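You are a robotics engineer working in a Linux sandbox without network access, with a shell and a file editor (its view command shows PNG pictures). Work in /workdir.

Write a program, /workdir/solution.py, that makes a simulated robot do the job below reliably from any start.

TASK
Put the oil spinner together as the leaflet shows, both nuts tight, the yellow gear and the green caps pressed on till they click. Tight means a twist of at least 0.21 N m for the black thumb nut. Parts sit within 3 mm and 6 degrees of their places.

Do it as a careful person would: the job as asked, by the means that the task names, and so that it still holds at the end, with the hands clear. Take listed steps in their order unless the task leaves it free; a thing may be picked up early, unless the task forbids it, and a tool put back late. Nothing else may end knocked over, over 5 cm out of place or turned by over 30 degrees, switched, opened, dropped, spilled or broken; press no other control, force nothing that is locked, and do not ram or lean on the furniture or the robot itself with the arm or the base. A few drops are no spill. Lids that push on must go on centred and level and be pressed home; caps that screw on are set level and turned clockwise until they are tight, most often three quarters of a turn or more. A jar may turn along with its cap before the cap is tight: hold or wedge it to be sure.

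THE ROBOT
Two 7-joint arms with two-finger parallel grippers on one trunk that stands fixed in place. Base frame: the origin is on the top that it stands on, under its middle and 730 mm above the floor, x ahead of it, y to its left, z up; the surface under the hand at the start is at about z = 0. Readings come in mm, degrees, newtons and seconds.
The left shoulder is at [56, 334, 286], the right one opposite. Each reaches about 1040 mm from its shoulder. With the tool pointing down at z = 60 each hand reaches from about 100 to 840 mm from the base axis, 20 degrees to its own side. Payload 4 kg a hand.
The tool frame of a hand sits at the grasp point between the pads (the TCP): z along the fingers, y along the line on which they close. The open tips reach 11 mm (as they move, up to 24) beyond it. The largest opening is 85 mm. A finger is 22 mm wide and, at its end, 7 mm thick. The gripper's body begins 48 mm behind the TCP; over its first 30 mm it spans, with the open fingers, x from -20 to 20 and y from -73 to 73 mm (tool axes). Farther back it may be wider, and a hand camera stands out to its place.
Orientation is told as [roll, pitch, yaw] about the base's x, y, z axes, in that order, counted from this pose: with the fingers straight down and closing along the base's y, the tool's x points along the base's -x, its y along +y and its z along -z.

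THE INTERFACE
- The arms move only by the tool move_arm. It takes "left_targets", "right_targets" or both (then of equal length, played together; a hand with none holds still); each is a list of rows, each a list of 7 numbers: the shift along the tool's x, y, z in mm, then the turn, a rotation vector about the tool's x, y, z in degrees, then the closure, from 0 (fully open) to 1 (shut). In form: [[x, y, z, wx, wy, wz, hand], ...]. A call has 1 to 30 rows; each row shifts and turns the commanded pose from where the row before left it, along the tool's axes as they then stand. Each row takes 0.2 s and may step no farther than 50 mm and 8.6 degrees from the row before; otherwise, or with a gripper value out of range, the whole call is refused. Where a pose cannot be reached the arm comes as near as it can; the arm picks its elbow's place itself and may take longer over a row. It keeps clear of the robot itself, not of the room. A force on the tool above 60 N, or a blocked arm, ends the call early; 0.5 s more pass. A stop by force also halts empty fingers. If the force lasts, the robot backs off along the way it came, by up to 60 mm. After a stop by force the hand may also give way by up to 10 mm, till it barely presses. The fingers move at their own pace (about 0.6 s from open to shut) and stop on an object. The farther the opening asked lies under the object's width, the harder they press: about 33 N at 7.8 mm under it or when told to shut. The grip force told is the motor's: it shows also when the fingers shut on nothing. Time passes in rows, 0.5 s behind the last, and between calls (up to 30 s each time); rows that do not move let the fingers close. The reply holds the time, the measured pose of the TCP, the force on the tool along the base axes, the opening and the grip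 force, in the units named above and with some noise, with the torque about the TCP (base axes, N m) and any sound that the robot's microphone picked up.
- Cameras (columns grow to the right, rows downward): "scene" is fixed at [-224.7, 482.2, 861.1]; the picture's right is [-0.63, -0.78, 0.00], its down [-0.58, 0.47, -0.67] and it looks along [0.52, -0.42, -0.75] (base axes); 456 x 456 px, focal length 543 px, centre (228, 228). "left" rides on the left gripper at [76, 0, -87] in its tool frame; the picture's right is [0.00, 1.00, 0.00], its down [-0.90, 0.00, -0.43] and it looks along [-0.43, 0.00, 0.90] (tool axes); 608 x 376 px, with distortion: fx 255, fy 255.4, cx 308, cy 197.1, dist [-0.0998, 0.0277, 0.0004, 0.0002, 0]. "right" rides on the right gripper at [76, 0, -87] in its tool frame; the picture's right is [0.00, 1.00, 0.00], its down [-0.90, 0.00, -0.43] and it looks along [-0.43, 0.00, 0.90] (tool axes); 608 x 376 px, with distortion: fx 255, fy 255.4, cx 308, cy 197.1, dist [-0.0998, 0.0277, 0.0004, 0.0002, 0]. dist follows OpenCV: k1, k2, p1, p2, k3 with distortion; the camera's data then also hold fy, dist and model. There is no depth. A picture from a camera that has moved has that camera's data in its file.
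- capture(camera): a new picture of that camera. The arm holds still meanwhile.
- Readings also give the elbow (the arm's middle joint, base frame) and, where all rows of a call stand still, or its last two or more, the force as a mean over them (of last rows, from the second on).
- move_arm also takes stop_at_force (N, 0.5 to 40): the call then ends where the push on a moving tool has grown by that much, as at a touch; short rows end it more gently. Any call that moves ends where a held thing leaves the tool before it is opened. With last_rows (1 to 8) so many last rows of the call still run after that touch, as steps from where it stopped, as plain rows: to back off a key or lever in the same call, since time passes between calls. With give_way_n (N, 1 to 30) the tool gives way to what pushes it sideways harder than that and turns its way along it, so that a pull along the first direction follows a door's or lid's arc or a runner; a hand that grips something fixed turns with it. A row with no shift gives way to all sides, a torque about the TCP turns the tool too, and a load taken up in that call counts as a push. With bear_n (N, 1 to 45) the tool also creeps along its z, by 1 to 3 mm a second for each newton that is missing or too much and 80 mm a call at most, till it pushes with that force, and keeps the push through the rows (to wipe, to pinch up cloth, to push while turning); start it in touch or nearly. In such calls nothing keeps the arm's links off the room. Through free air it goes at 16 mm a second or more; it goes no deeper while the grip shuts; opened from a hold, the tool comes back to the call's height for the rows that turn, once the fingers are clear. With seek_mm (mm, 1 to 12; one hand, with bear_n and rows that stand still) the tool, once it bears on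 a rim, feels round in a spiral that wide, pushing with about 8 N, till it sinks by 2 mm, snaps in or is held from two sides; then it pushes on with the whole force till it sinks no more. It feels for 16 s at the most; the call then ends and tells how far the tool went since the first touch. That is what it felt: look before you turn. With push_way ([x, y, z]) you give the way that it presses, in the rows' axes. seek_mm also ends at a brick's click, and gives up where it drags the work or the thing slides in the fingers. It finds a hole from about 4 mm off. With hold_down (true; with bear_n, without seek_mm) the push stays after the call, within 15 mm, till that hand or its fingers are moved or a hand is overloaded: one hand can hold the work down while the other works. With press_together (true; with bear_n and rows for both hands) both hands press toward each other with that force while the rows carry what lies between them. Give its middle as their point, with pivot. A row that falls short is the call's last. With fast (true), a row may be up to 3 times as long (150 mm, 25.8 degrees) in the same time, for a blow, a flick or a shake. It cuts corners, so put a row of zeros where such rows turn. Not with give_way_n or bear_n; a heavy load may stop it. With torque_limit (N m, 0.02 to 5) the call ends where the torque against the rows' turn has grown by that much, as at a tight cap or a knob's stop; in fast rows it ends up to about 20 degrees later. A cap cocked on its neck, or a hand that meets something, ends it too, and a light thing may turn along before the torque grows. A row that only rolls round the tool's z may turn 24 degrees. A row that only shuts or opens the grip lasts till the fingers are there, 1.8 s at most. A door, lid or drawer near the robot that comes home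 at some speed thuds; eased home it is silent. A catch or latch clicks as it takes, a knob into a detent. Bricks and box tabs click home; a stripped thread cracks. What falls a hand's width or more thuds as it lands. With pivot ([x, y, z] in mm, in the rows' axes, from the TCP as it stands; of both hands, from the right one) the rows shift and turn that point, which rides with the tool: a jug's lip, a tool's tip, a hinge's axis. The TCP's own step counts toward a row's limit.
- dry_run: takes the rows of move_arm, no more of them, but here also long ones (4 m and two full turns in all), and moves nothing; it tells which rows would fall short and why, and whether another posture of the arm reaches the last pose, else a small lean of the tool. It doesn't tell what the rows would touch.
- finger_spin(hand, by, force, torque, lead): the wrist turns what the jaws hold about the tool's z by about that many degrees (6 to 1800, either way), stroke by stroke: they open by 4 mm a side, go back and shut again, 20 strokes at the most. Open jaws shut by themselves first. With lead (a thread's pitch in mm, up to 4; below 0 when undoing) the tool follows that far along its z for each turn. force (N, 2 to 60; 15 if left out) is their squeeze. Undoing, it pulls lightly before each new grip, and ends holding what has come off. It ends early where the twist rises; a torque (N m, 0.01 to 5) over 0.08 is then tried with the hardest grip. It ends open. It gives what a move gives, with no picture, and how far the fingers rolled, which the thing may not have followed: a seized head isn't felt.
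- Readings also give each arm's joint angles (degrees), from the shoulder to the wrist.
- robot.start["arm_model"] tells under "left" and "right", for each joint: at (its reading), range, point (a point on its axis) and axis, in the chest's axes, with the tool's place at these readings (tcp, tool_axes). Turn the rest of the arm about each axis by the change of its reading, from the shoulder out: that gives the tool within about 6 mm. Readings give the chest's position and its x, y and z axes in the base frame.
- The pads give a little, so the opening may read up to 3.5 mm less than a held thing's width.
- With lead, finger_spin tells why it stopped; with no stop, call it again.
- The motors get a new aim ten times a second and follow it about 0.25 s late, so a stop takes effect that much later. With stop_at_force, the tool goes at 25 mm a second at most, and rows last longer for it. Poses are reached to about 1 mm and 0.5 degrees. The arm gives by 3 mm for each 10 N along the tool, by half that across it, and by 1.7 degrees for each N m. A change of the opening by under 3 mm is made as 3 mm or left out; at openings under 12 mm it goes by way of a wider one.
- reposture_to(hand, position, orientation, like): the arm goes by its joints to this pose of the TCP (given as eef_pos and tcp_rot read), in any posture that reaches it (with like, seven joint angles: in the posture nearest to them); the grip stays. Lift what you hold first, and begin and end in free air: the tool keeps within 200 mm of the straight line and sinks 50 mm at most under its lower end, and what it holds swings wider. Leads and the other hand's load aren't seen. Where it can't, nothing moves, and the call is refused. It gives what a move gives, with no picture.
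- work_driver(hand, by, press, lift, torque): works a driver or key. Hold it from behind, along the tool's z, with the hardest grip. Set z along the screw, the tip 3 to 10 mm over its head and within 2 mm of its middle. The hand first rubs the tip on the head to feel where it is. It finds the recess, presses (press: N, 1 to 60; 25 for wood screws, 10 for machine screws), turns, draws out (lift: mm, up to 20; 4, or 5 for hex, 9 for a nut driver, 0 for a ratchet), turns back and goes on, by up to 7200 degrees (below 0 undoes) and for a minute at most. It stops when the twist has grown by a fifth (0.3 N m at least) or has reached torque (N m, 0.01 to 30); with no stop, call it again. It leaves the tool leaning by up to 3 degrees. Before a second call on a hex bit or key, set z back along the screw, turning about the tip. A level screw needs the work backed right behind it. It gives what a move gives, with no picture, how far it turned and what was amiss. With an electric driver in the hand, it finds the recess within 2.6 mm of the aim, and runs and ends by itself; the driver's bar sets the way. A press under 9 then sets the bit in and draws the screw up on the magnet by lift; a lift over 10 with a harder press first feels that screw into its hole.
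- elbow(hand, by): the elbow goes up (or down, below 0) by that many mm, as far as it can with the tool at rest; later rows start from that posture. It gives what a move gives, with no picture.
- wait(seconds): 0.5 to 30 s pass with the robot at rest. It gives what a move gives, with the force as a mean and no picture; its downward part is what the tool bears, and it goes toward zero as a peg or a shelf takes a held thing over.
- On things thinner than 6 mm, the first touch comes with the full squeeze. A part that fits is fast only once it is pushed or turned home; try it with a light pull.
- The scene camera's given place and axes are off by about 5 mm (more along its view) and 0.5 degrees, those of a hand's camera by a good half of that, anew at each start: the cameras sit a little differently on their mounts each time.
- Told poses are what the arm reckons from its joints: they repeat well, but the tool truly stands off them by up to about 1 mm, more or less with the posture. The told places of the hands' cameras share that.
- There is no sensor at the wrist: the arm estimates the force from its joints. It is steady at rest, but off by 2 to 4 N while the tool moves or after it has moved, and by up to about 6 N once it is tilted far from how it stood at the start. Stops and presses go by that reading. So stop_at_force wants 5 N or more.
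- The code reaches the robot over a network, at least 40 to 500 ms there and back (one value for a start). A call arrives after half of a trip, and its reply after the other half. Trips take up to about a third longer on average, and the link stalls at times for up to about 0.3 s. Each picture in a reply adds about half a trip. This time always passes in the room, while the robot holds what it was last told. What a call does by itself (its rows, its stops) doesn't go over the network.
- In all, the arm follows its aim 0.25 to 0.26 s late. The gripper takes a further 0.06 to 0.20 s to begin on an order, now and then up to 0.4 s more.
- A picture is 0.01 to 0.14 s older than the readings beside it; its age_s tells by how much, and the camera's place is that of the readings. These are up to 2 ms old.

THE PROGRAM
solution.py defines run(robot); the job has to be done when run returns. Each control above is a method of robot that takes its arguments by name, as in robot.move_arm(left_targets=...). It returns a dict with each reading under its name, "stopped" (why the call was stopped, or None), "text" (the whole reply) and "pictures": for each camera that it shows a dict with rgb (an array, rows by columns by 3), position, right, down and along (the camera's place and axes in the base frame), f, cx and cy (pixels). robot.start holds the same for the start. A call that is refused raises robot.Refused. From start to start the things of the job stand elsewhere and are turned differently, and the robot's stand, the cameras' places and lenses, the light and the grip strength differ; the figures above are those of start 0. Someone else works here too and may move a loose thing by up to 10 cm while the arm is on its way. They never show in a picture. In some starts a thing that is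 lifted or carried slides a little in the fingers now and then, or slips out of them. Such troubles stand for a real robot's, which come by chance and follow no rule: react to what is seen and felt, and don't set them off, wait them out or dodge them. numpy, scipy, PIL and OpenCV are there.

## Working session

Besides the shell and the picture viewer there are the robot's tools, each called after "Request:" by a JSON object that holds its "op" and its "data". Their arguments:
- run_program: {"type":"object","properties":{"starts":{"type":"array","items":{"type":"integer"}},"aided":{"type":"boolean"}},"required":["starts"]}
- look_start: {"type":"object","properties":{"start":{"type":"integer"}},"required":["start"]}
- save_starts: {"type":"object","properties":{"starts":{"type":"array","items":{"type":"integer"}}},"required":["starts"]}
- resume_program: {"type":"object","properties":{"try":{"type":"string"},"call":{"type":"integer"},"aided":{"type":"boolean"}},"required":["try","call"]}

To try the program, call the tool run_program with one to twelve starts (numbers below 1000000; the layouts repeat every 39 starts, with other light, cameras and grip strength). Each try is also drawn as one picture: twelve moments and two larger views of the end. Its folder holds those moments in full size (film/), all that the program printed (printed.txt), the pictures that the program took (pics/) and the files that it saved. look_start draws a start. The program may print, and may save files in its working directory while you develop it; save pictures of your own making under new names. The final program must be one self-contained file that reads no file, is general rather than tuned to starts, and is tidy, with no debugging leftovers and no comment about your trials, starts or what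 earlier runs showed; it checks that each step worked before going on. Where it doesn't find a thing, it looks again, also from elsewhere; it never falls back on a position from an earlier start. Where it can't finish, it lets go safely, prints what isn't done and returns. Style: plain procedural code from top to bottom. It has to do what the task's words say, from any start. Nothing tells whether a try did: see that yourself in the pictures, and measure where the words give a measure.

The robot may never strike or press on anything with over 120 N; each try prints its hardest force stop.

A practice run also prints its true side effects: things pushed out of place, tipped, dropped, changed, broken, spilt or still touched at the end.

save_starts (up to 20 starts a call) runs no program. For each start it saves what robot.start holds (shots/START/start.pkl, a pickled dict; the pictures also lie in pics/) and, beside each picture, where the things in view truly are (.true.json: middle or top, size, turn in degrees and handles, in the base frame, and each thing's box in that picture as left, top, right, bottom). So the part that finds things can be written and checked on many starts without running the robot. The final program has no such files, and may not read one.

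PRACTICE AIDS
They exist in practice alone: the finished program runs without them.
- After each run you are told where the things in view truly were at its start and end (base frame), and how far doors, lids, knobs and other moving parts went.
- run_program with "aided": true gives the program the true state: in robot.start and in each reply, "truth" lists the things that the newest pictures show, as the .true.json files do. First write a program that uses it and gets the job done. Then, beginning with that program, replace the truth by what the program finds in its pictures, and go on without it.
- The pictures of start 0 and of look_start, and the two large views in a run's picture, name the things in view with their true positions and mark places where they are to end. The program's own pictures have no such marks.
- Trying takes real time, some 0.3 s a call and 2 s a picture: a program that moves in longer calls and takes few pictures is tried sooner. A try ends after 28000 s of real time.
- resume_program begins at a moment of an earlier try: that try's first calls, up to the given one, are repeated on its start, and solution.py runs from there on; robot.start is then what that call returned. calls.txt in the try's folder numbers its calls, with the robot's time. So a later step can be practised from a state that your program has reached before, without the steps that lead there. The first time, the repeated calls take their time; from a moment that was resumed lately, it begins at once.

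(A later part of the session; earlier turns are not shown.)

```bash
cd /workdir; cat src/p1_arm.py
```

```text
# ---------------------------------------------------------------- the arms and what is in their way

CELL, MAP_LOW, MAP_SIZE = 2.0, np.array([-300.0, -900.0]), (620, 1150)
MAST = [((0, 0, 0), (0, 0, 95), 62), ((-95, 0, 115), (40, 0, 115), 40),
        ((-11, 2, 126), (-54, 212, 610), 22), ((-54, 212, 610), (-54, 212, 790), 50)]
PARKED = [0.0, 0.0, 0.0, 30.0, 0.0, 62.0]


def read_arms():
    """Takes the shoulders, link lengths and joint senses from the robot's own model."""
    start = state["robot"].start
    for hand in HANDS:
        model = start["arm_model"][hand]
        point = np.array(model["point"] + [model["tcp"]]) + start["chest position"]
        state[hand] = dict(
            shoulder=np.array([point[0, 0], point[0, 1], point[1, 2]]),
            links=[np.linalg.norm(point[b] - point[a]) for a, b in ((1, 3), (3, 5), (5, 7))],
            sense=np.sign(model["axis"][0][2]), opening=85.0, parked=False, mount=np.zeros(6), calibrated=False)


def other(hand):
    return HANDS[1 - HANDS.index(hand)]


def tool(hand):
    reading = state["reading"]
    return make_pose(reading[hand + "_eef_pos"], turn("xyz", reading[hand + "_tcp_rot"]) @ TOOL_DOWN)


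def opening(hand):
    return state["reading"][hand + "_opening"]


def finger_reach(width):
    """How far the finger tips reach beyond the TCP at an opening."""
    return 57.15 * np.cos(np.arcsin(width / 114.3 - 0.084)) - 32.0


def hand_blocks(width):
    """The hand as boxes (low corner, high corner) in the tool frame."""
    half, tip = width / 2, finger_reach(width)
    boxes = [((-20, -42, -100), (20, 42, -46)), ((-40, -40, -200), (40, 40, -96)), ((-56, -20, -120), (-38, 20, -80)),
             ((40, -15, -120), (96, 15, -79)), ((36, -47, -170), (78, 47, -133))]
    for x, y0, y1, z0, z1 in ((11, half, half + 7.5, tip - 6, tip), (11, half, half + 14, tip - 40, tip - 6),
                              (19, half, half + 33, tip - 60, tip - 39),
                              (19, half, min(half + 46, 75), tip - 76, tip - 60),
                              (19, half, max(half + 33, 65), tip - 100, tip - 76)):
        boxes += [((-x, y0, z0), (x, y1, z1)), ((-x, -y1, z0), (x, -y0, z1))]
    return np.array(boxes, float)


def box_points(low, high, step=7.0):
    axes = [np.linspace(a, b, int(np.ceil((b - a) / step)) + 1) for a, b in zip(low, high)]
    points = np.stack(np.meshgrid(*axes), -1).reshape(-1, 3)
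    return points[((points == low) | (points == high)).any(1)]


@lru_cache(None)
def hand_points(width):
    return np.vstack([box_points(low, high, 7.0 if high[2] > -90 else 12.0) for low, high in hand_blocks(width)])


@lru_cache(None)
def part_points(kind):
    """Points on a part's underside and top."""
    points = []
    for solid in SHAPES[kind]:
        x, y = solid.get("half") or (solid["r"], solid["r"])
        grid = box_points((-x, -y, 0), (x, y, 0), 6.0)
        if "r" in solid:
            grid *= np.minimum(1, solid["r"] / (np.linalg.norm(grid, axis=1, keepdims=True) + 1e-9))
        points += [grid + [solid["x"], 0, solid["z0"]], grid + [solid["x"], 0, solid["z1"]]]
    return np.vstack(points)


def cells(points):
    index = np.round((np.asarray(points)[..., :2] - MAP_LOW) / CELL).astype(int)
    return np.clip(index[..., 0], 0, MAP_SIZE[0] - 1), np.clip(index[..., 1], 0, MAP_SIZE[1] - 1)


def disc(radius):
    n = int(round(radius / CELL))
    return cv2.getStructuringElement(cv2.MORPH_ELLIPSE, (2 * n + 1, 2 * n + 1))


def draw_part(heights, kind, pose):
    """Raises a height map to a part's solids."""
    around = np.radians(np.arange(0, 360, 10))
    ring = np.stack([np.cos(around), np.sin(around), 0 * around], 1)
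    for solid in SHAPES[kind]:
        if "half" in solid:
            outline = np.array([[1, 1, 0], [1, -1, 0], [-1, -1, 0], [-1, 1, 0]]) * [*solid["half"], 0]
        else:
            outline = ring * solid["r"]
        points = carry(pose, np.vstack([outline + [solid["x"], 0, z] for z in (solid["z0"], solid["z1"])]))
        corners = cv2.convexHull(np.stack(cells(points)[::-1], 1).astype(np.int32))
        mask = np.zeros(MAP_SIZE, np.uint8)
        if solid.get("bore") and pose[2, 2] > 0.99:
            cv2.polylines(mask, [corners], True, 1, 2)
        else:
            cv2.fillConvexPoly(mask, corners, 1)
        np.maximum(heights, points[:, 2].max(), out=heights, where=mask > 0)


def height_map(without=None, planned=0):
    """How high things stand over each cell of the table, with so many steps taken as done."""
    heights = state["clutter"].copy()
    for thing in things:
        if thing is not without:
            draw_part(heights, thing["kind"], thing["pose"])
    for step in STEPS[:planned]:
        draw_part(heights, step["kind"], seat_pose(step))
    return heights


def postures(hand, poses):
    """Joint angles, elbows and wrists for tool poses, with the elbow straight above the arm's line."""
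    arm = state[hand]
    upper, fore, last = arm["links"]
    wrist = poses[:, :3, 3] - last * poses[:, :3, 2]
    offset = wrist - arm["shoulder"]
    span = np.linalg.norm(offset, axis=1)
    swing = np.arctan2(offset[:, 1], offset[:, 0])
    bend = np.pi - np.arccos(np.clip((upper ** 2 + fore ** 2 - span ** 2) / (2 * upper * fore), -1, 1))
    lean = np.arccos(offset[:, 2] / span) - np.arccos(
        np.clip((upper ** 2 + span ** 2 - fore ** 2) / (2 * upper * span), -1, 1))
    forearm = Rotation.from_euler("ZY", np.stack([swing, lean + bend], 1)).as_matrix()
    rest = forearm.transpose(0, 2, 1) @ poses[:, :3, :3] @ np.diag([-1.0, -1.0, 1.0])
    twist = np.arctan(rest[:, 1, 2] / (rest[:, 0, 2] + 1e-9)) * (np.hypot(rest[:, 0, 2], rest[:, 1, 2]) > 0.03)
    rest = Rotation.from_euler("Z", -twist[:, None]).as_matrix() @ rest
    nod, roll = np.arctan2(rest[:, 0, 2], rest[:, 2, 2]), np.arctan2(rest[:, 1, 0], rest[:, 1, 1])
    sense = arm["sense"]
    joints = np.degrees(np.stack([sense * swing, lean, 0 * lean, bend, -sense * twist, nod, -sense * roll], 1))
    elbow = arm["shoulder"] + upper * np.stack(
        [np.sin(lean) * np.cos(swing), np.sin(lean) * np.sin(swing), np.cos(lean)], 1)
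    return joints, elbow, wrist


def gap_to_line(points, a, b):
    a, b = np.asarray(a, float), np.asarray(b, float)
    along = np.clip((points - a) @ (b - a) / ((b - a) @ (b - a)), 0, 1)
    return np.linalg.norm(points - a - along[..., None] * (b - a), axis=-1)


def reachable(hand, poses, points, slack=0.0):
    """Which tool poses the arm can take, with its links and the given tool points clear of the robot."""
    poses = np.asarray(poses)
    joints, elbow, wrist = postures(hand, poses)
    low = np.array([-150, -14, -1, 12, -50, -110, -162]) - slack * np.array([5, 6, 0, 3, 45, 4, 9])
    high = np.array([150, 110, 1, 142.5, 50, 110, 162]) + slack * np.array([5, 5, 0, 1.5, 45, 4, 9])
    good = ((joints >= low) & (joints <= high)).all(1)
    shoulder, far = state[hand]["shoulder"], state[other(hand)]["shoulder"]
    share = np.linspace(0, 1, 9)[:, None, None]
    links = np.concatenate([shoulder + share * (elbow - shoulder), elbow + share * (wrist - elbow),
                            wrist + 0.45 * share * (poses[:, :3, 3] - wrist)])
    held = points[::5] @ poses[:, :3, :3].transpose(0, 2, 1) + poses[:, None, :3, 3]
    margin = 14 - 6 * slack
    for a, b, radius in MAST + [(far * [1, 1, 0], far + 440 * UP, 52)]:
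        good &= gap_to_line(links, a, b).min(0) > radius + 46 + margin
        good &= gap_to_line(held, a, b).min(1) > radius + margin
    return good & (gap_to_line(held, shoulder * [1, 1, 0], shoulder).min(1) > 50 + margin)


def headroom(poses, points, heights):
    """For each pose, the least height of the tool points over a height map."""
    placed = points @ poses[:, :3, :3].transpose(0, 2, 1) + poses[:, None, :3, 3]
    return (placed[..., 2] - heights[cells(placed)]).min(1)


def margins(heights):
    """A height map widened by several margins, each with the price of coming that near."""
    return [(cv2.dilate(heights, disc(margin)), price) for margin, price in ((22, 1), (12, 2), (6, 5), (2, np.inf))]


def crowding(poses, points, room):
    """A cost for each pose: 0 with room all round, rising as things come near the points, infinite in touch."""
    cost, near = np.zeros(len(poses)), np.arange(len(poses))
    for heights, price in room:
        near = near[headroom(poses[near], points, heights) < 0.2]
        cost[near] += price
    return cost


def plan_route(hand, start, goal, points, heights):
    """Tool poses from start to goal: up, round the shoulder just over what stands there, and down."""
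    arm = state[hand]
    upper, fore, last = arm["links"]
    ends = []
    for pose in (start, goal):
        offset = pose[:3, 3] - last * pose[:3, 2] - arm["shoulder"]
        swing = np.degrees(np.arctan2(offset[1], offset[0]))
        tilt = np.degrees(np.arctan2(pose[2, 0], -pose[2, 2]))
        ends.append([np.hypot(*offset[:2]), swing, offset[2], (yaw_of(pose) - swing) % 360, tilt])
    a, b = np.array(ends)
    length = np.hypot(b[0] - a[0], np.radians(b[1] - a[1]) * max(a[0], b[0]))
    count = int(max(length / 12, abs(b[3] - a[3] + b[1] - a[1]) / 4, abs(b[4] - a[4]) / 2, 2)) + 2
    share = np.linspace(0, 1, count)
    radius, swing, rise, yaw, tilt = (a + share[:, None] * (b - a)).T
    axes = np.array([tool_axes(y + s, t) for y, s, t in zip(yaw, swing, tilt)])
    wide = cv2.dilate(heights, disc(14))
    best = None
    for bulge in (0, -90, 90, -200, 200, -330):
        out = radius + bulge * np.minimum(1, 4 * np.minimum(share, 1 - share))
        up = rise.copy()
        for _ in range(3):
            far = np.sqrt(np.maximum((upper + fore - 5) ** 2 - up ** 2, 0))
            out = np.clip(out, np.minimum(150 + 0.27 * up, far), far)
            up = np.maximum(up, np.sqrt(np.maximum(256 ** 2 - out ** 2, 0)))
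            poses = np.tile(np.eye(4), (count, 1, 1))
            poses[:, :3, :3] = axes
            poses[:, :3, 3] = arm["shoulder"] + last * axes[:, :, 2] + np.stack(
                [out * np.cos(np.radians(swing)), out * np.sin(np.radians(swing)), up], 1)
            lack = np.maximum(0, 16 - headroom(poses, points, wide))
            needed = up + lack
            up = (needed - 14 * np.maximum(0, abs(np.arange(count)[:, None] - np.arange(count)) - 2)).max(1)
        poses[:, 2, 3] += up - (needed - lack)
        cost = up.mean() + 0.15 * abs(bulge)
        if lack.max() < 6 and reachable(hand, poses, points, 1.0).all() and (best is None or cost < best[0]):
            best = cost, poses
        if best and best[0] < rise.mean() + 25:
            break
    if best is None:
        return None
    poses = list(best[1])
    first, final = (shifted(end, z=max(0, near[2, 3] - end[2, 3]) * (1.0 if apart(end, near) < 3 else 0.5))
                    for end, near in ((start, poses[0]), (goal, poses[-1])))
    return [first] + poses + [final, goal]


def command(name, **arguments):
    """Calls the robot and keeps its reading."""
    try:
        reply = getattr(state["robot"], name)(**arguments)
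    except state["robot"].Refused as refusal:
        raise Trouble(f"{name} was refused: {refusal}")
    if "left_eef_pos" in reply:
        state["reading"] = reply
    state["heard"] += "".join(line for line in reply["text"].splitlines() if line.startswith("heard"))
    return reply


def send_rows(hand, rows, **options):
    closure = float(np.clip(1 - state[hand]["opening"] / 85.0, 0, 1))
    for first in range(0, len(rows), 30):
        targets = [[*map(float, row), closure] for row in rows[first:first + 30]]
        reply = command("move_arm", **{hand + "_targets": targets}, **options)
        if reply["stopped"] or "out of reach" in reply["text"]:
            break
    return reply


def rows_through(start, poses, step):
    """Rows that lead through the poses; short stretches that run on straight are joined."""
    def between(a, b):
        relative = np.linalg.inv(a) @ b
        return relative[:3, 3], Rotation.from_matrix(relative[:3, :3]).as_rotvec(degrees=True)

    rows, here, index = [], start, 0
    while index < len(poses):
        while index + 1 < len(poses):
            shift, spin = between(here, poses[index + 1])
            bend = gap_to_line(poses[index][:3, 3], here[:3, 3] + 1e-6, poses[index + 1][:3, 3])
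            if np.linalg.norm(shift) > step or np.linalg.norm(spin) > 8.4 or bend > 1.5:
                break
            index += 1
        shift, spin = between(here, poses[index])
        parts = int(np.ceil(max(np.linalg.norm(shift) / step, np.linalg.norm(spin) / 8.4, 1)))
        for part in range(parts):
            rows.append([*Rotation.from_rotvec(-spin * part / parts, degrees=True).apply(shift / parts), *spin / parts])
        here, index = poses[index], index + 1
    return rows


def raise_elbow(hand):
    """The arm swings its elbow out as the tool turns; this brings it back over the arm's line."""
    _, elbow, _ = postures(hand, tool(hand)[None])
    if np.linalg.norm(elbow[0] - state["reading"][hand + "_elbow"]) > 45:
        command("elbow", hand=hand, by=150)


def arrived(hand, pose):
    error = np.linalg.inv(tool(hand)) @ pose
    return np.linalg.norm(error[:3, 3]) < 5 and np.trace(error[:3, :3]) > 2.997


def follow(hand, poses, step=40.0):
    """Moves through free air, and checks that the tool has arrived."""
    while poses:
        turned = np.cumsum([abs(wrap(yaw_of(b) - yaw_of(a))) for a, b in zip([tool(hand)] + poses, poses)])
        count = max(1, int((turned < 90).sum()))
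        stretch, poses = poses[:count], poses[count:]
        reply = send_rows(hand, rows_through(tool(hand), stretch, step))
        if not reply["stopped"] and "out of reach" not in reply["text"] and not arrived(hand, stretch[-1]):
            reply = send_rows(hand, rows_through(tool(hand), stretch[-1:], step))
        if reply["stopped"] or not arrived(hand, stretch[-1]):
            raise Trouble(f"the {hand} hand did not arrive ({reply['stopped'] or 'out of reach'})")
        if turned[count - 1] > 10:
            raise_elbow(hand)


def settle(hand, goal):
    """Corrects what is left over on the way to a pose; small errors only by half, as the joints stick."""
    for _ in range(4):
        here = tool(hand)
        error = goal[:3, 3] - here[:3, 3]
        spin = Rotation.from_matrix(goal[:3, :3] @ here[:3, :3].T).magnitude()
        if np.hypot(*error[:2]) < 0.4 and abs(error[2]) < 0.8 and spin < np.radians(0.15):
            break
        follow(hand, [make_pose(here[:3, 3] + error * (1.0 if np.linalg.norm(error) > 1.6 else 0.5), goal[:3, :3])])


def set_fingers(hand, width):
    state[hand]["opening"] = float(np.clip(width, 0, 85))
    send_rows(hand, [[0] * 6])


def reposture(hand, pose, joints):
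    angles = Rotation.from_matrix(pose[:3, :3] @ TOOL_DOWN).as_euler("xyz", degrees=True)
    reply = command("reposture_to", hand=hand, position=pose[:3, 3].tolist(), orientation=angles.tolist(),
                    like=[float(angle) for angle in joints])
    if reply["stopped"]:
        raise Trouble(f"the {hand} arm was stopped: {reply['stopped']}")


def park(hand):
    """Stands the arm upright, out of the other arm's way and out of the scene camera's view."""
    arm = state[hand]
    if arm["parked"]:
        return
    here = tool(hand)
    roll = float(np.clip(state["reading"][hand + "_joint angles"][6], -150, 150))
    if here[2, 3] < 245 or abs(state["reading"][hand + "_joint angles"][2]) < 25:
        swing = np.degrees(np.arctan2(*(here[:2, 3] - arm["shoulder"][:2])[::-1]))
        travel(hand, ready_pose(hand, np.clip((yaw_of(here) - swing) % 360, 30, 330)))
        roll = state["reading"][hand + "_joint angles"][6]
    pose = make_pose(arm["shoulder"])
    for angle, length in zip(PARKED[1::2], arm["links"]):
        pose = pose @ make_pose([0, 0, 0], turn("y", angle)) @ make_pose([0, 0, length])
    reposture(hand, pose @ make_pose([0, 0, 0], turn("z", 180 - arm["sense"] * roll)), PARKED + [roll])
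    arm["parked"] = True


def ready_pose(hand, yaw):
    """High over the table in front of the shoulder, a little toward the robot's middle."""
    x, y, _ = state[hand]["shoulder"]
    return make_pose([x + 310, 0.85 * y, 320], tool_axes(yaw - np.sign(y) * 9))


def wake(hand, yaw=180.0):
    """Makes this arm the one that works; the other one is parked."""
    park(other(hand))
    if state[hand]["parked"]:
        pose = ready_pose(hand, np.clip(yaw % 360, 40, 320))
        reposture(hand, pose, postures(hand, pose[None])[0][0])
        state[hand]["parked"] = False


def load_points(hand):
    """The hand's points together with those of the part that it holds."""
    points = hand_points(round(max(opening(hand), state[hand]["opening"])))
    if state["held"]:
        points = np.vstack([points, carry(state["held"]["in_hand"], part_points(state["held"]["kind"]))])
    return points


def travel(hand, goal):
    """Takes the hand, with what it holds, to a pose over all that stands between."""
    if state[hand]["parked"]:
        swing = np.degrees(np.arctan2(*(goal[:2, 3] - state[hand]["shoulder"][:2])[::-1]))
        wake(hand, yaw_of(goal) - swing)
    route = plan_route(hand, tool(hand), goal, load_points(hand), height_map(state["held"]))
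    if route is None:
        raise Trouble(f"the {hand} hand has no way to {np.round(goal[:3, 3])}")
    follow(hand, route, 30.0 if state["held"] else 45.0)
```

```bash
cd /workdir; cat src/p2_see.py src/p3_find.py
```

```text
# ---------------------------------------------------------------- pictures, and fitting a part's edges to them

FIXED, FREE = 1e-3, 30.0
ON_LEVEL = np.array([FREE, FREE, FIXED, FIXED, FIXED, FREE])    # how far x, y, z and the three turns may change
MOUNT_SPREAD = np.array([2.5, 2.5, 3.0, 0.4, 0.4, 0.4])


def make_view(camera, picture):
    """A picture with its camera's data; a hand's camera is placed by the hand's reading."""
    image = picture["rgb"].astype(np.float32)
    view = dict(camera=camera, image=cv2.GaussianBlur(image, (0, 0), 0.6), rgb=image,
                told=make_pose(picture["position"], Rotation.from_matrix(
                    np.array([picture["right"], picture["down"], picture["along"]]).T).as_matrix()),
                focal=np.array([picture["f"], picture.get("fy", picture["f"])]),
                centre=np.array([picture["cx"], picture["cy"]]), dist=picture.get("dist", np.zeros(5)))
    if camera in HANDS:
        view.update(tool=tool(camera), opening=opening(camera))
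    return view


def look(camera):
    return make_view(camera, command("capture", camera=camera)["pictures"][camera])


def nudge(change):
    return make_pose(change[:3], Rotation.from_rotvec(change[3:], degrees=True).as_matrix())


def eye_pose(view):
    return view["told"] @ nudge(state[view["camera"]]["mount"]) if view["camera"] in HANDS else view["told"]


def project(view, points):
    """Pixels of points in the base frame; those behind or far beside the camera land outside the picture."""
    eye = eye_pose(view)
    local = (points - eye[:3, 3]) @ eye[:3, :3]
    x, y = np.moveaxis(np.clip(local[..., :2] / np.maximum(local[..., 2:], 1.0), -2.2, 2.2), -1, 0)
    k1, k2, p1, p2, k3 = view["dist"]
    r2 = x * x + y * y
    scale = 1 + r2 * (k1 + r2 * (k2 + r2 * k3))
    bent = np.stack([x * scale + 2 * p1 * x * y + p2 * (r2 + 2 * x * x),
                     y * scale + p1 * (r2 + 2 * y * y) + 2 * p2 * x * y], -1)
    return bent * view["focal"] + view["centre"]


def in_picture(view, pixels, border=2.0):
    size = np.array(view["image"].shape[1::-1])
    return ((pixels >= border) & (pixels <= size - 1 - border)).all(-1)


def sample(image, pixels):
    flat = pixels.reshape(-1, pixels.shape[-2], 2).astype(np.float32)
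    values = cv2.remap(image, flat[..., 0], flat[..., 1], cv2.INTER_LINEAR, borderMode=cv2.BORDER_REPLICATE)
    return values.reshape(pixels.shape[:-1] + image.shape[2:])


def crosses_box(points, eye, low, high):
    """Whether the lines of sight from the points to the eye pass through a box."""
    ray = eye - points
    ray = np.where(abs(ray) < 1e-9, 1e-9, ray)
    a, b = (low - points) / ray, (high - points) / ray
    return np.maximum(np.minimum(a, b).max(-1), 0) < np.minimum(np.maximum(a, b).min(-1), 1)


def hidden_by(kind, pose, points, eye, grow):
    """Which points a part, grown by so much, hides from the eye."""
    inverse = np.linalg.inv(pose)
    points, eye = carry(inverse, points), carry(inverse, eye)
    hidden = np.zeros(len(points), bool)
    for solid in SHAPES[kind]:
        extra = grow - (0.45 * solid["bevel"] if grow < 0 else 0)
        z0, z1 = solid["z0"] - extra, solid["z1"] + extra
        if "half" in solid:
            x, y = np.array(solid["half"]) + extra
            hidden |= crosses_box(points, eye, np.array([-x, -y, z0]), np.array([x, y, z1]))
        elif solid["z1"] > solid["z0"]:
            start, ray = points - [solid["x"], 0, 0], eye - points
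            rise = np.where(abs(ray[:, 2]) < 1e-9, 1e-9, ray[:, 2])
            a, b = np.sort(np.clip([(z0 - start[:, 2]) / rise, (z1 - start[:, 2]) / rise], 0, 1), axis=0)
            nearest = np.clip(-(start * ray)[:, :2].sum(1) / ((ray[:, :2] ** 2).sum(1) + 1e-9), a, b)
            radii = [np.linalg.norm((start + t[:, None] * ray)[:, :2], axis=1) for t in (nearest, a, b)]
            hidden |= (b > a) & (radii[0] < solid["r"] + extra) & (np.maximum(*radii[1:]) > solid["bore"] - extra)
    return hidden


def hidden_by_hand(view, points):
    if "tool" not in view:
        return np.zeros(len(points), bool)
    inverse = np.linalg.inv(view["tool"])
    boxes = hand_blocks(view["opening"])
    boxes = boxes[boxes[:, 1, 0] < 30]
    return crosses_box(carry(inverse, points)[:, None], carry(inverse, eye_pose(view)[:3, 3]),
                       boxes[:, 0] - 1.5, boxes[:, 1] + 1.5).any(1)


def edge_points(kind, eye):
    """Points on a part's edges and outline as seen from the eye, in its own frame, and the edges' directions."""
    edges = []    # points, the normals of the two faces that meet there, the bevel between them
    for solid in SHAPES[kind]:
        z0, z1, bevel = solid["z0"], solid["z1"], solid["bevel"]
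        if "half" in solid:
            for axis, sign in ((0, 1), (0, -1), (1, 1), (1, -1)):
                out, along = sign * np.eye(3)[axis], np.eye(3)[1 - axis]
                span = solid["half"][1 - axis] - bevel - 2
                line = out * solid["half"][axis] + np.linspace(-span, span, int(8 + span / 4))[:, None] * along
                edges += [(line + z1 * UP, out, UP, bevel), (line + z0 * UP, out, -UP, 0.0)][:1 + (bevel > 0)]
            continue
        centre = np.array([solid["x"], 0, 0])
        around = np.linspace(0, 2 * np.pi, int(16 + 1.2 * solid["r"]), endpoint=False)
        out = np.stack([np.cos(around), np.sin(around), 0 * around], 1)
        rims = dict(top=(solid["r"], z1, out, UP, bevel), foot=(solid["r"], z0, out, -UP, 0.0),
                    hole=(solid["r"], z1, -out, UP, 0.0), bore=(solid["bore"], z1, -out, UP, 0.0))
        for name in solid["edges"]:
            if name in rims:
                radius, z, *faces = rims[name]
                edges.append((centre + radius * out + z * UP, *faces))
            elif np.hypot(*(eye - centre)[:2]) > 1.5 * solid["r"]:
                bearing = np.arctan2(*(eye - centre)[1::-1])
                spread = np.arccos(solid["r"] / np.hypot(*(eye - centre)[:2]))
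                levels = np.linspace(z0 + 2, z1 - bevel - 2, int(3 + (z1 - z0) / 8))[:, None] * UP
                for angle in (bearing - spread, bearing + spread):
                    normal = np.array([np.cos(angle), np.sin(angle), 0])
                    edges.append((centre + solid["r"] * normal + levels, normal, np.cross(UP, normal), -1.0))
    points, first, second = (np.vstack([np.broadcast_to(edge[i], edge[0].shape) for edge in edges]) for i in range(3))
    bevel = np.concatenate([np.full(len(edge[0]), edge[3]) for edge in edges])
    sight, tangents = unit(eye - points), np.cross(first, second)
    facing = np.stack([(first * sight).sum(1), (second * sight).sum(1)]) > 0
    across = unit(np.cross(tangents, sight))
    across *= np.sign((across * (first + second)).sum(1, keepdims=True))
    points = points + np.maximum(bevel, 0)[:, None] * (across - first - second)
    seen = (bevel < 0) | (facing[0] != facing[1]) | (facing.all(0) & (bevel < 0.5))
    return points[seen], tangents[seen]


def scan_edges(view, thing, reach):
    """The picture's contrast across each visible edge point of a part, within reach pixels of it."""
    pose, eye = thing["pose"], eye_pose(view)[:3, 3]
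    points, tangents = edge_points(thing["kind"], carry(np.linalg.inv(pose), eye))
    points, tangents = carry(pose, points), tangents @ pose[:3, :3].T
    pixels = project(view, points)
    seen = in_picture(view, pixels, 5) & ~hidden_by(thing["kind"], pose, points, eye, -0.3)
    seen &= ~hidden_by_hand(view, points)
    for near in things:
        if near is not thing and seen.any():
            seen &= ~hidden_by(near["kind"], near["pose"], points + 0.5 * UP, eye, 0.3)
    points, tangents, pixels = points[seen], tangents[seen], pixels[seen]
    if len(points) < 4:
        return None
    slopes = np.stack([project(view, points + 0.1 * axis) - pixels for axis in np.eye(3)], -1) / 0.1
    along = unit((slopes @ tangents[..., None])[..., 0])
    across = along[:, ::-1] * [1, -1]
    offsets = np.arange(-reach - 0.5, reach + 0.6, 0.5)
    lines = pixels[:, None] + offsets[:, None] * across[:, None]
    colours = np.mean([sample(view["image"], lines + side * along[:, None]) for side in (-1.5, 0, 1.5)], 0)
    contrast = np.linalg.norm(colours[:, 2:] - colours[:, :-2], axis=-1)
    relative = contrast / (np.linalg.norm(colours[:, 1:-1], axis=-1) + 40)
    pull = (across[:, None] @ slopes)[:, 0]
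    per_degree = np.radians(1.0)
    lens = eye_pose(view)[:3, :3]
    return dict(offsets=offsets[1:-1], contrast=contrast, strength=relative / (relative + 0.05), pixels=pixels,
                by_part=np.hstack([pull, per_degree * np.cross(points - pose[:3, 3], pull)]),
                by_mount=-np.hstack([pull @ lens, per_degree * np.cross(points - eye, pull) @ lens]))


def move_thing(thing, change):
    pose = thing["pose"]
    thing["pose"] = make_pose(pose[:3, 3] + change[:3], nudge(change)[:3, :3] @ pose[:3, :3])


def search_fit(views, thing, within, axes=np.eye(3)[:2]):
    """Shifts a part along two axes, and turns it if it is long, to where its edges meet most contrast."""
    scans = [scan for scan in (scan_edges(view, thing, int(2.4 * within) + 2) for view in views) if scan]
    if not scans:
        return
    steps = np.linspace(-within, within, 2 * int(min(within * 1.5, 16)) + 1)
    turns = np.linspace(-within, within, 11) / 4 if thing["kind"] in ("base", "bridge") else [0.0]
    a, b, spin = (grid.reshape(-1, 1) for grid in np.meshgrid(steps, steps, turns))
    changes = np.hstack([a * axes[0] + b * axes[1], 0 * spin, 0 * spin, spin]).astype(np.float32)
    score = 0
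    for scan in scans:
        some = slice(None, None, 1 + len(scan["pixels"]) // 120)
        strength = scan["strength"][some]
        index = np.round((changes @ scan["by_part"][some].T.astype(np.float32) - scan["offsets"][0]) * 2).astype(int)
        score = score + strength[np.arange(len(strength)), np.clip(index, 0, strength.shape[1] - 1)].sum(1)
    move_thing(thing, changes[np.argmax(score * (1 - 0.05 * np.hypot(a, b)[:, 0] / within))].astype(float))


def nearest_edges(scan, width):
    """For each edge point: how many pixels away the likeliest edge lies, and how clear it is."""
    contrast, offsets = scan["contrast"], scan["offsets"]
    peaks = (contrast[:, 1:-1] >= contrast[:, :-2]) & (contrast[:, 1:-1] > contrast[:, 2:])
    merit = peaks * scan["strength"][:, 1:-1] * np.exp(-0.5 * (offsets[1:-1] / width) ** 2)
    index, rows = merit.argmax(1) + 1, np.arange(len(contrast))
    left, middle, right = (contrast[rows, index + k] for k in (-1, 0, 1))
    fine = np.clip(0.5 * (right - left) / np.maximum(2 * middle - left - right, 1e-6), -1, 1)
    return offsets[index] + 0.5 * fine, scan["strength"][rows, index] * peaks.any(1)


def refine_fit(views, group, spread=ON_LEVEL, axes=np.eye(3), hand=None, widths=(2.5, 1.5, 1.0, 1.0)):
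    """Least squares of the parts' poses, and of the hand's camera mount if a hand is named.

    The spread tells how far a part may shift along and turn about the axes. Each part gets its support:
    about 0.6 where clear edges lie all along its outline, 0.2 on bare table.
    """
    total = np.zeros(6 * len(group) + 6)
    both = np.kron(np.eye(2), axes)
    prior = block_diag(*[both / np.square(spread) @ both.T] * len(group),
                       np.diag((MOUNT_SPREAD if hand else np.full(6, FIXED)) ** -2.0))
    for width in widths:
        rows, misses, weights = [np.zeros((0, len(total)))], [np.zeros(0)], [np.zeros(0)]
        for number, thing in enumerate(group):
            supports = [np.zeros(0)]
            for view in views:
                scan = scan_edges(view, thing, int(2 * width) + 1)
                if scan:
                    miss, clear = nearest_edges(scan, width)
                    row = np.zeros((len(miss), len(total)))
                    row[:, 6 * number:6 * number + 6], row[:, -6:] = scan["by_part"], scan["by_mount"]
                    rows.append(row), misses.append(miss), weights.append(clear ** 2)
                    supports.append(clear * np.exp(-0.5 * (miss / 1.2) ** 2))
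            supports = np.concatenate(supports)
            thing["support"] = float(supports.sum() / max(len(supports), 12))
        rows, misses, weights = np.vstack(rows), np.concatenate(misses), np.concatenate(weights)
        total[-6:] = state[hand]["mount"] if hand else 0
        change = np.zeros(len(total))
        for _ in range(4):
            robust = weights / (1 + ((misses - rows @ change) / (0.5 * width)) ** 2)
            change = np.linalg.solve(rows.T * robust @ rows + prior, rows.T @ (robust * misses) - prior @ total)
        total += change
        for number, thing in enumerate(group):
            move_thing(thing, change[6 * number:6 * number + 6])
        if hand:
            state[hand]["mount"] = total[-6:].copy()


# ---------------------------------------------------------------- finding parts in pictures

# Colours as logarithms relative to the table's: lightness, red over green, green over blue; then their spreads.
COLOURS = dict(
    table=((0.03, -0.01, -0.02), (0.36, 0.065, 0.09)), blue=((0.3, -0.62, -0.38), (0.6, 0.22, 0.14)),
    red=((0.1, 0.48, -0.04), (0.4, 0.18, 0.15)), orange=((0.4, 0.2, 0.36), (0.4, 0.14, 0.2)),
    yellow=((0.65, -0.12, 0.7), (0.35, 0.11, 0.35)), brass=((0.2, -0.03, 0.58), (0.6, 0.13, 0.33)),
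    green=((0.15, -0.66, 0.3), (0.5, 0.24, 0.2)), black=((-0.45, -0.21, -0.17), (0.55, 0.08, 0.11)),
    white=((0.85, -0.22, -0.16), (0.4, 0.09, 0.11)), steel=((0.4, -0.22, -0.19), (0.9, 0.08, 0.11)))

# How a part looks from above: its colour, the height of that face, its half length and half width or its radii.
FACES = dict(base=("blue", 14, 138, 54), bridge=("blue", 12, 137, 16), lid=("white", 9, 72, 18),
             tub=("steel", 74, 70, 0), basket=("steel", 46, 55, 0), pad=("red", 10, 28, 11),
             crank=("orange", 12, 32, 0), white=("white", 12, 18, 4), yellow=("yellow", 14, 11, 0),
             bush=("brass", 9, 11, 4), nut=("black", 14, 14, 0), cap=("green", 12, 8, 0))
LONG = ("base", "bridge")


def tints(logs):
    return logs @ np.array([[1 / 3, 1, 0], [1 / 3, -1, 1], [1 / 3, 0, -1]], np.float32)


def table_colour(image):
    """The commonest brown of a picture, as logarithms."""
    logs = np.log(image[::4, ::4].reshape(-1, 3) + 8)
    _, redness, warmth = tints(logs).T
    brown = logs[(redness > 0.1) & (redness < 0.45) & (warmth > 0) & (warmth < 0.36) & (logs[:, 1] > 3.7)]
    if len(brown) < 200:
        return np.log([115.0, 95.0, 80.0])
    colour = np.median(brown, 0)
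    for _ in range(4):
        weight = np.exp(-0.5 * ((tints(brown - colour) / [0.35, 0.07, 0.07]) ** 2).sum(1))
        colour = weight @ brown / weight.sum()
    return colour


def likeness(view, colour):
    """For each pixel, from 0 to 1, how well it matches a colour."""
    if colour not in view:
        if "tints" not in view:
            view["tints"] = tints(np.log(view["image"] + 8) - table_colour(view["image"]))
        middle, spread = COLOURS[colour]
        view[colour] = (1 / (1 + (((view["tints"] - middle) / spread) ** 2).sum(-1) ** 3 / 12)).astype(np.float32)
    return view[colour]


def map_points(z, step=1):
    """The middles of the map's cells, or of blocks of them, at a height."""
    x, y = (low + CELL * (np.arange(size // step) * step + (step - 1) / 2) for low, size in zip(MAP_LOW, MAP_SIZE))
    return np.stack(np.broadcast_arrays(x[:, None], y, z), -1)


def from_above(view, colour, z):
    """A picture's likeness to a colour, laid on the map at a height, and how well each cell is seen."""
    points, eye = map_points(z, 5), eye_pose(view)[:3, 3]
    pixels = project(view, points)
    slant = np.linalg.norm(points[..., :2] - eye[:2], axis=-1) / (eye[2] - z)
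    seen = in_picture(view, pixels, 6) & (slant < 1.5)
    seen[seen] = ~hidden_by_hand(view, points[seen])
    weight = cv2.erode(seen.astype(np.float32), np.ones((3, 3))) * np.exp(-(slant / 0.7) ** 2).astype(np.float32)
    return sample(likeness(view, colour), cv2.resize(pixels, MAP_SIZE[::-1])), cv2.resize(weight, MAP_SIZE[::-1])


def colour_map(views, colour, z):
    layers = np.array([from_above(view, colour, z) for view in views])
    return (layers[:, 0] * layers[:, 1]).sum(0) / (layers[:, 1].sum(0) + 0.002)


def templates(kind, yaw, cell):
    """Averaging kernels for a part's face and for a band around it."""
    _, _, outer, second = FACES[kind]
    span = np.arange(-int((outer + 22) / cell), int((outer + 22) / cell) + 1) * cell
    x, y = np.tensordot(turn("z", -yaw)[:2, :2], np.meshgrid(span, span, indexing="ij"), 1)
    out = np.maximum(abs(x) - outer, abs(y) - second) if kind in LONG else np.hypot(x, y) - outer
    face = (out < 0) & (kind in LONG or np.hypot(x, y) >= second)
    return [mask.astype(np.float32) / mask.sum() for mask in (face, (out > 3) & (out < 13))]


def candidates(views, kind, floor, allowed):
    """The few poses on a floor where the pictures' colours suit a part best, each with its match from 0 to 1."""
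    colour, height = FACES[kind][:2]
    step = 2 if kind in LONG else 1
    own, table = (colour_map(views, name, floor + height)[::step, ::step] for name in (colour, "table"))
    around = (1 - own) * (0.25 + 0.75 * table) if floor == 0 else 1 - own
    yaws = range(0, 180, 4) if kind in LONG else [0]
    scores = np.array([cv2.filter2D(own, -1, face) * cv2.filter2D(around, -1, band)
                       for face, band in (templates(kind, yaw, CELL * step) for yaw in yaws)])
    best, found = scores.max(0) * allowed[::step, ::step], []
    while len(found) < 3 and best.max() > 0.12:
        i, j = np.unravel_index(best.argmax(), best.shape)
        x, y = MAP_LOW + CELL * step * np.array([i, j])
        found.append((float(best[i, j]), level_pose(x, y, floor, yaws[scores[:, i, j].argmax()])))
        cv2.circle(best, (int(j), int(i)), int((FACES[kind][2] + 10) / CELL / step), 0, -1)
    return found


def colour_at(views, colour, pose, points):
    """How well points of a part match a colour, on average over the pictures that show them."""
    points, values = carry(pose, points), [0.0]
    for view in views:
        pixels = project(view, points)
        seen = in_picture(view, pixels) & ~hidden_by_hand(view, points)
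        values += list(sample(likeness(view, colour), pixels[None])[0, seen])
    return sum(values) / max(len(values) - 1, 1)


def orient(views, thing):
    """Turns a part that is not round so that its spindle, axles or handle lie where the pictures show them."""
    colour, marks = dict(
        base=("blue", [(SPINDLE_X + x, y, z) for x, y, z in ((0, 0, 40), (5, 0, 40), (-5, 0, 40), (0, 0, 30))]),
        bridge=("blue", [(x + aside, 0, z) for x, z in ((SPINDLE_X, 12), (CRANK_X, 15)) for aside in (-2, 0, 2)]),
        crank=("black", [(HANDLE_X, 0, z) for z in (15, 22, 30, 38)]))[thing["kind"]]
    poses = [thing["pose"] @ level_pose(0, 0, 0, yaw) for yaw in (range(0, 360, 6) if colour == "black" else (0, 180))]
    match = np.array([colour_at(views, colour, pose, marks) for pose in poses])
    if colour == "black":
        match = -sum(np.roll(match, shift) for shift in range(-2, 3))
    thing["pose"] = poses[match.argmin()]


def steepest(views, pose, count=3):
    """The pictures that show a place most nearly from above."""
    point = pose[:3, 3][None] + 10 * UP
    views = [view for view in views if in_picture(view, project(view, point), 12)[0] and not hidden_by_hand(view, point)[0]]
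    return sorted(views, key=lambda view: apart(eye_pose(view), pose))[:count]


def confirm(views, kind, pose):
    """Fits a part's edges near a pose, in each picture by itself; gives the mean support and pose."""
    fits = []
    for view in steepest(views, pose):
        thing = dict(kind=kind, pose=pose)
        search_fit([view], thing, 8)
        refine_fit([view], [thing])
        if kind in TURNED:
            orient([view], thing)
            refine_fit([view], [thing])
        fits.append(thing)
    fits = sorted(fits, key=lambda fit: -fit["support"])[:2]
    if not fits:
        return 0.0, pose
    return np.mean([fit["support"] for fit in fits]), make_pose(
        np.mean([fit["pose"][:3, 3] for fit in fits], 0), fits[0]["pose"][:3, :3])


def open_cells(floor):
    """Where the middle of a part that has not been found yet may lie on a floor."""
    heights = np.zeros(MAP_SIZE, np.float32)
    for thing in things:
        if not thing["lost"]:
            draw_part(heights, thing["kind"], thing["pose"])
    allowed = abs(heights - floor) < 4
    for foot in (0 * UP, state["left"]["shoulder"], state["right"]["shoulder"]):
        allowed &= np.linalg.norm(map_points(0)[..., :2] - foot[:2], axis=-1) > 60
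    return allowed


def best_match(views, kind, floor=0.0):
    """The likeliest pose of a part on a floor, and its score from 0 to 1."""
    best = 0.0, None
    for match, pose in candidates(views, kind, floor, open_cells(floor)):
        if match > best[0]:
            support, pose = confirm(views, kind, pose)
            best = max(best, (match * min(max(support - 0.25, 0) / 0.35, 1), pose), key=lambda pair: pair[0])
    return best


def map_clutter(views):
    """Marks the bare table, and takes whatever else stands there as low at its edge and higher farther in."""
    table, points = np.zeros(MAP_SIZE, bool), map_points(0, 5)
    hidden, looked_at = np.ones(MAP_SIZE, bool), np.zeros(MAP_SIZE, bool)
    for view in views:
        match, weight = from_above(view, "table", 0)
        bare = cv2.morphologyEx((match > 0.5).astype(np.uint8), cv2.MORPH_CLOSE, disc(2))
        table |= (cv2.morphologyEx(bare, cv2.MORPH_OPEN, disc(10)) > 0) & (weight > 0.015)
        seen = weight[2::5, 2::5] > 0.015
        behind = np.zeros(seen.shape, np.uint8)
        for thing in things:
            near = seen & (np.linalg.norm(points - thing["pose"][:3, 3], axis=-1) < 330)
            behind[near] |= hidden_by(thing["kind"], thing["pose"], points[near], eye_pose(view)[:3, 3], 12)
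        hidden &= (np.kron(behind, np.ones((5, 5), np.uint8)) > 0) | (weight <= 0.015)
        looked_at |= weight > 0.015
    other_things = cv2.morphologyEx((~table & ~(hidden & looked_at)).astype(np.uint8), cv2.MORPH_OPEN, disc(6))
    inside = cv2.distanceTransform(other_things, cv2.DIST_L2, 5) * CELL
    state["clutter"] = np.where(inside > 0, np.minimum(60 + 1.8 * inside, 270), 0).astype(np.float32)
    state["table"] = inside == 0
```

```bash
cd /workdir; cat src/p4_plan.py
```

```text
# ---------------------------------------------------------------- choosing the hand, the hold and the place

GRIPS = {    # the width between the pads, and the height of the finger tips over the part's underside
    "pad": (56, 1.5), "tub": (3, 52), "bush": (22, 1.5), "basket": (8, 70), "lid": (32, 12), "bridge": (32, 1.5),
    "nut": (30, 4), "yellow": (22, 3), "white": (34, 1.5), "crank": (62, 1.5), "cap": (16, 4)}
TUB_WALL, HOVER = 69.3, 50.0
ALL_TURNS = tuple(range(0, 360, 15))


def open_width(kind):
    return GRIPS[kind][0] + (20 if kind in ("tub", "basket") else 14)


def holds(kind, tilts):
    """The ways to hold a part: a price, and the part's pose in the tool frame."""
    width, tip = GRIPS[kind]
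    offsets = dict(tub=[(0, TUB_WALL), (0, -TUB_WALL)], bridge=[(x, 0) for x in (0, -30, 30, -60, 60, -85, 85)])
    yaws = dict(bridge=(0, 180), crank=(0, 180, 30, -30, 150, -150, 55, -55, 125, -125))
    for tilt, (x, y), yaw in product(tilts, offsets.get(kind, [(0, 0)]), yaws.get(kind, [0])):
        axes = tool_axes(yaw, tilt)
        tips = np.array([x, y, tip + 11 * abs(np.sin(np.radians(tilt)))])
        price = abs(tilt) / 2.5 + abs(x) / 6 + abs(np.sin(np.radians(yaw)))
        yield price, np.linalg.inv(make_pose(tips - finger_reach(width) * axes[:, 2], axes))


def rate_tools(hand, tools, width, rise, room):
    """The cost of tool poses that are entered from so far above: for crowding and for a strained arm."""
    points, cost = hand_points(width), np.full(len(tools), np.inf)
    good = reachable(hand, tools, points) & reachable(hand, shifted(tools, z=rise), points)
    if good.any():
        joints = postures(hand, tools[good])[0]
        strain = abs(joints[:, 6]) / 200 + np.maximum(0, abs(joints[:, 3] - 85) - 50) / 8
        cost[good] = crowding(tools[good], points, room) + strain + state["whim"] * state["dice"].random(good.sum())
    return cost


def rate_hold(hand, kind, pose, in_hand, rise, room):
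    """The cost of holding a part so at a pose, and that pose; a round part is turned to suit the hand."""
    poses = np.array([pose @ level_pose(0, 0, 0, yaw) for yaw in ([0] if kind in TURNED else ALL_TURNS)])
    cost = rate_tools(hand, poses @ np.linalg.inv(in_hand), open_width(kind), rise, room)
    return cost.min(), poses[cost.argmin()]


def rate_seat(hand, step, in_hand, room):
    return rate_hold(hand, step["kind"], seat_pose(step), in_hand, step["top"] - step["seat"] + 10, room)


def ways_to_take(kind, pose, tilts, room):
    """All ways to take a part from where it lies, the cheapest first: cost, hand, hold, the part's pose."""
    ways = []
    for hand, (price, in_hand) in product(HANDS, list(holds(kind, tilts))):
        cost, turned = rate_hold(hand, kind, pose, in_hand, HOVER, room)
        if np.isfinite(cost):
            ways.append((cost + price + 0.7 * state[hand]["parked"], hand, in_hand, turned))
    return sorted(ways, key=lambda way: way[0])


def way_to_seat(step, pose, room, seat_room):
    """The cheapest way for one hand to take a part from a pose to its seat; its cost is infinite if there is none."""
    tilts = (0,) if step["kind"] in ("bridge", "nut", "yellow", "cap") else (0, 8, -8)
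    best = np.inf, None, None, None
    for cost, hand, in_hand, turned in ways_to_take(step["kind"], pose, tilts, room):
        if cost < best[0]:
            total = cost + rate_seat(hand, step, in_hand, seat_room)[0] / 2
            best = (total, hand, in_hand, turned) if total < best[0] else best
    return best


def free_spots(thing, heights):
    """Poses on the bare table where a part has room, the nearest and roomiest first."""
    blocked = np.maximum(heights, np.where(state["table"], 0, 5)).astype(np.float32)
    clearance = cv2.distanceTransform((blocked == 0).astype(np.uint8), cv2.DIST_L2, 5) * CELL
    spots = np.argwhere(clearance[::12, ::12] > 30) * 12 * CELL + MAP_LOW
    yaws = range(0, 360, 30) if thing["kind"] in TURNED else [0]
    poses = np.array([level_pose(x, y, 0, yaw) for (x, y), yaw in product(spots, yaws)]).reshape(-1, 4, 4)
    outline = part_points(thing["kind"])[::3] * [1, 1, 0] + 0.5 * UP
    cost = 3 * crowding(poses, outline, margins(cv2.dilate(blocked, disc(8))))
    cost += np.linalg.norm(poses[:, :2, 3] - thing["pose"][:2, 3], axis=1) / 150
    cost += 60 / clearance[cells(poses[:, :3, 3])]
    return poses[np.argsort(cost)[:np.isfinite(cost).sum()]]


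def way_to_spot(thing, step, ways):
    """One of the ways to hold a part, and a free spot where it can be set down so and be taken well later."""
    heights = height_map(thing, len(STEPS))
    room, best, tried = margins(heights), (np.inf, None, None), 0
    seat_room = margins(height_map(thing, STEPS.index(step)))
    takers = [hand for hand in HANDS
              if any(np.isfinite(rate_seat(hand, step, in_hand, seat_room)[0])
                     for _, in_hand in holds(thing["kind"], (0, 8, -8)))]
    for spot in free_spots(thing, heights):
        reach = {hand: np.linalg.norm(spot[:2, 3] - state[hand]["shoulder"][:2]) for hand in HANDS}
        if not any(280 < reach[hand] < 680 for hand in takers or HANDS):
            continue
        for way in ways[:12]:
            put, pose = rate_hold(way[1], thing["kind"], spot, way[2], HOVER, room)
            if np.isfinite(put):
                total = way[0] - ways[0][0] + put + min(way_to_seat(step, spot, room, seat_room)[0], 50) + 0.1 * tried
                best = (total, way, pose) if total < best[0] else best
                tried += 1
                break
        if best[0] < 5 + 0.3 * tried or tried > 30:
            break
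    if best[1] is None:
        raise Trouble(f"there is no free spot for the {NAMES[thing['kind']]}")
    return best[1:]
```

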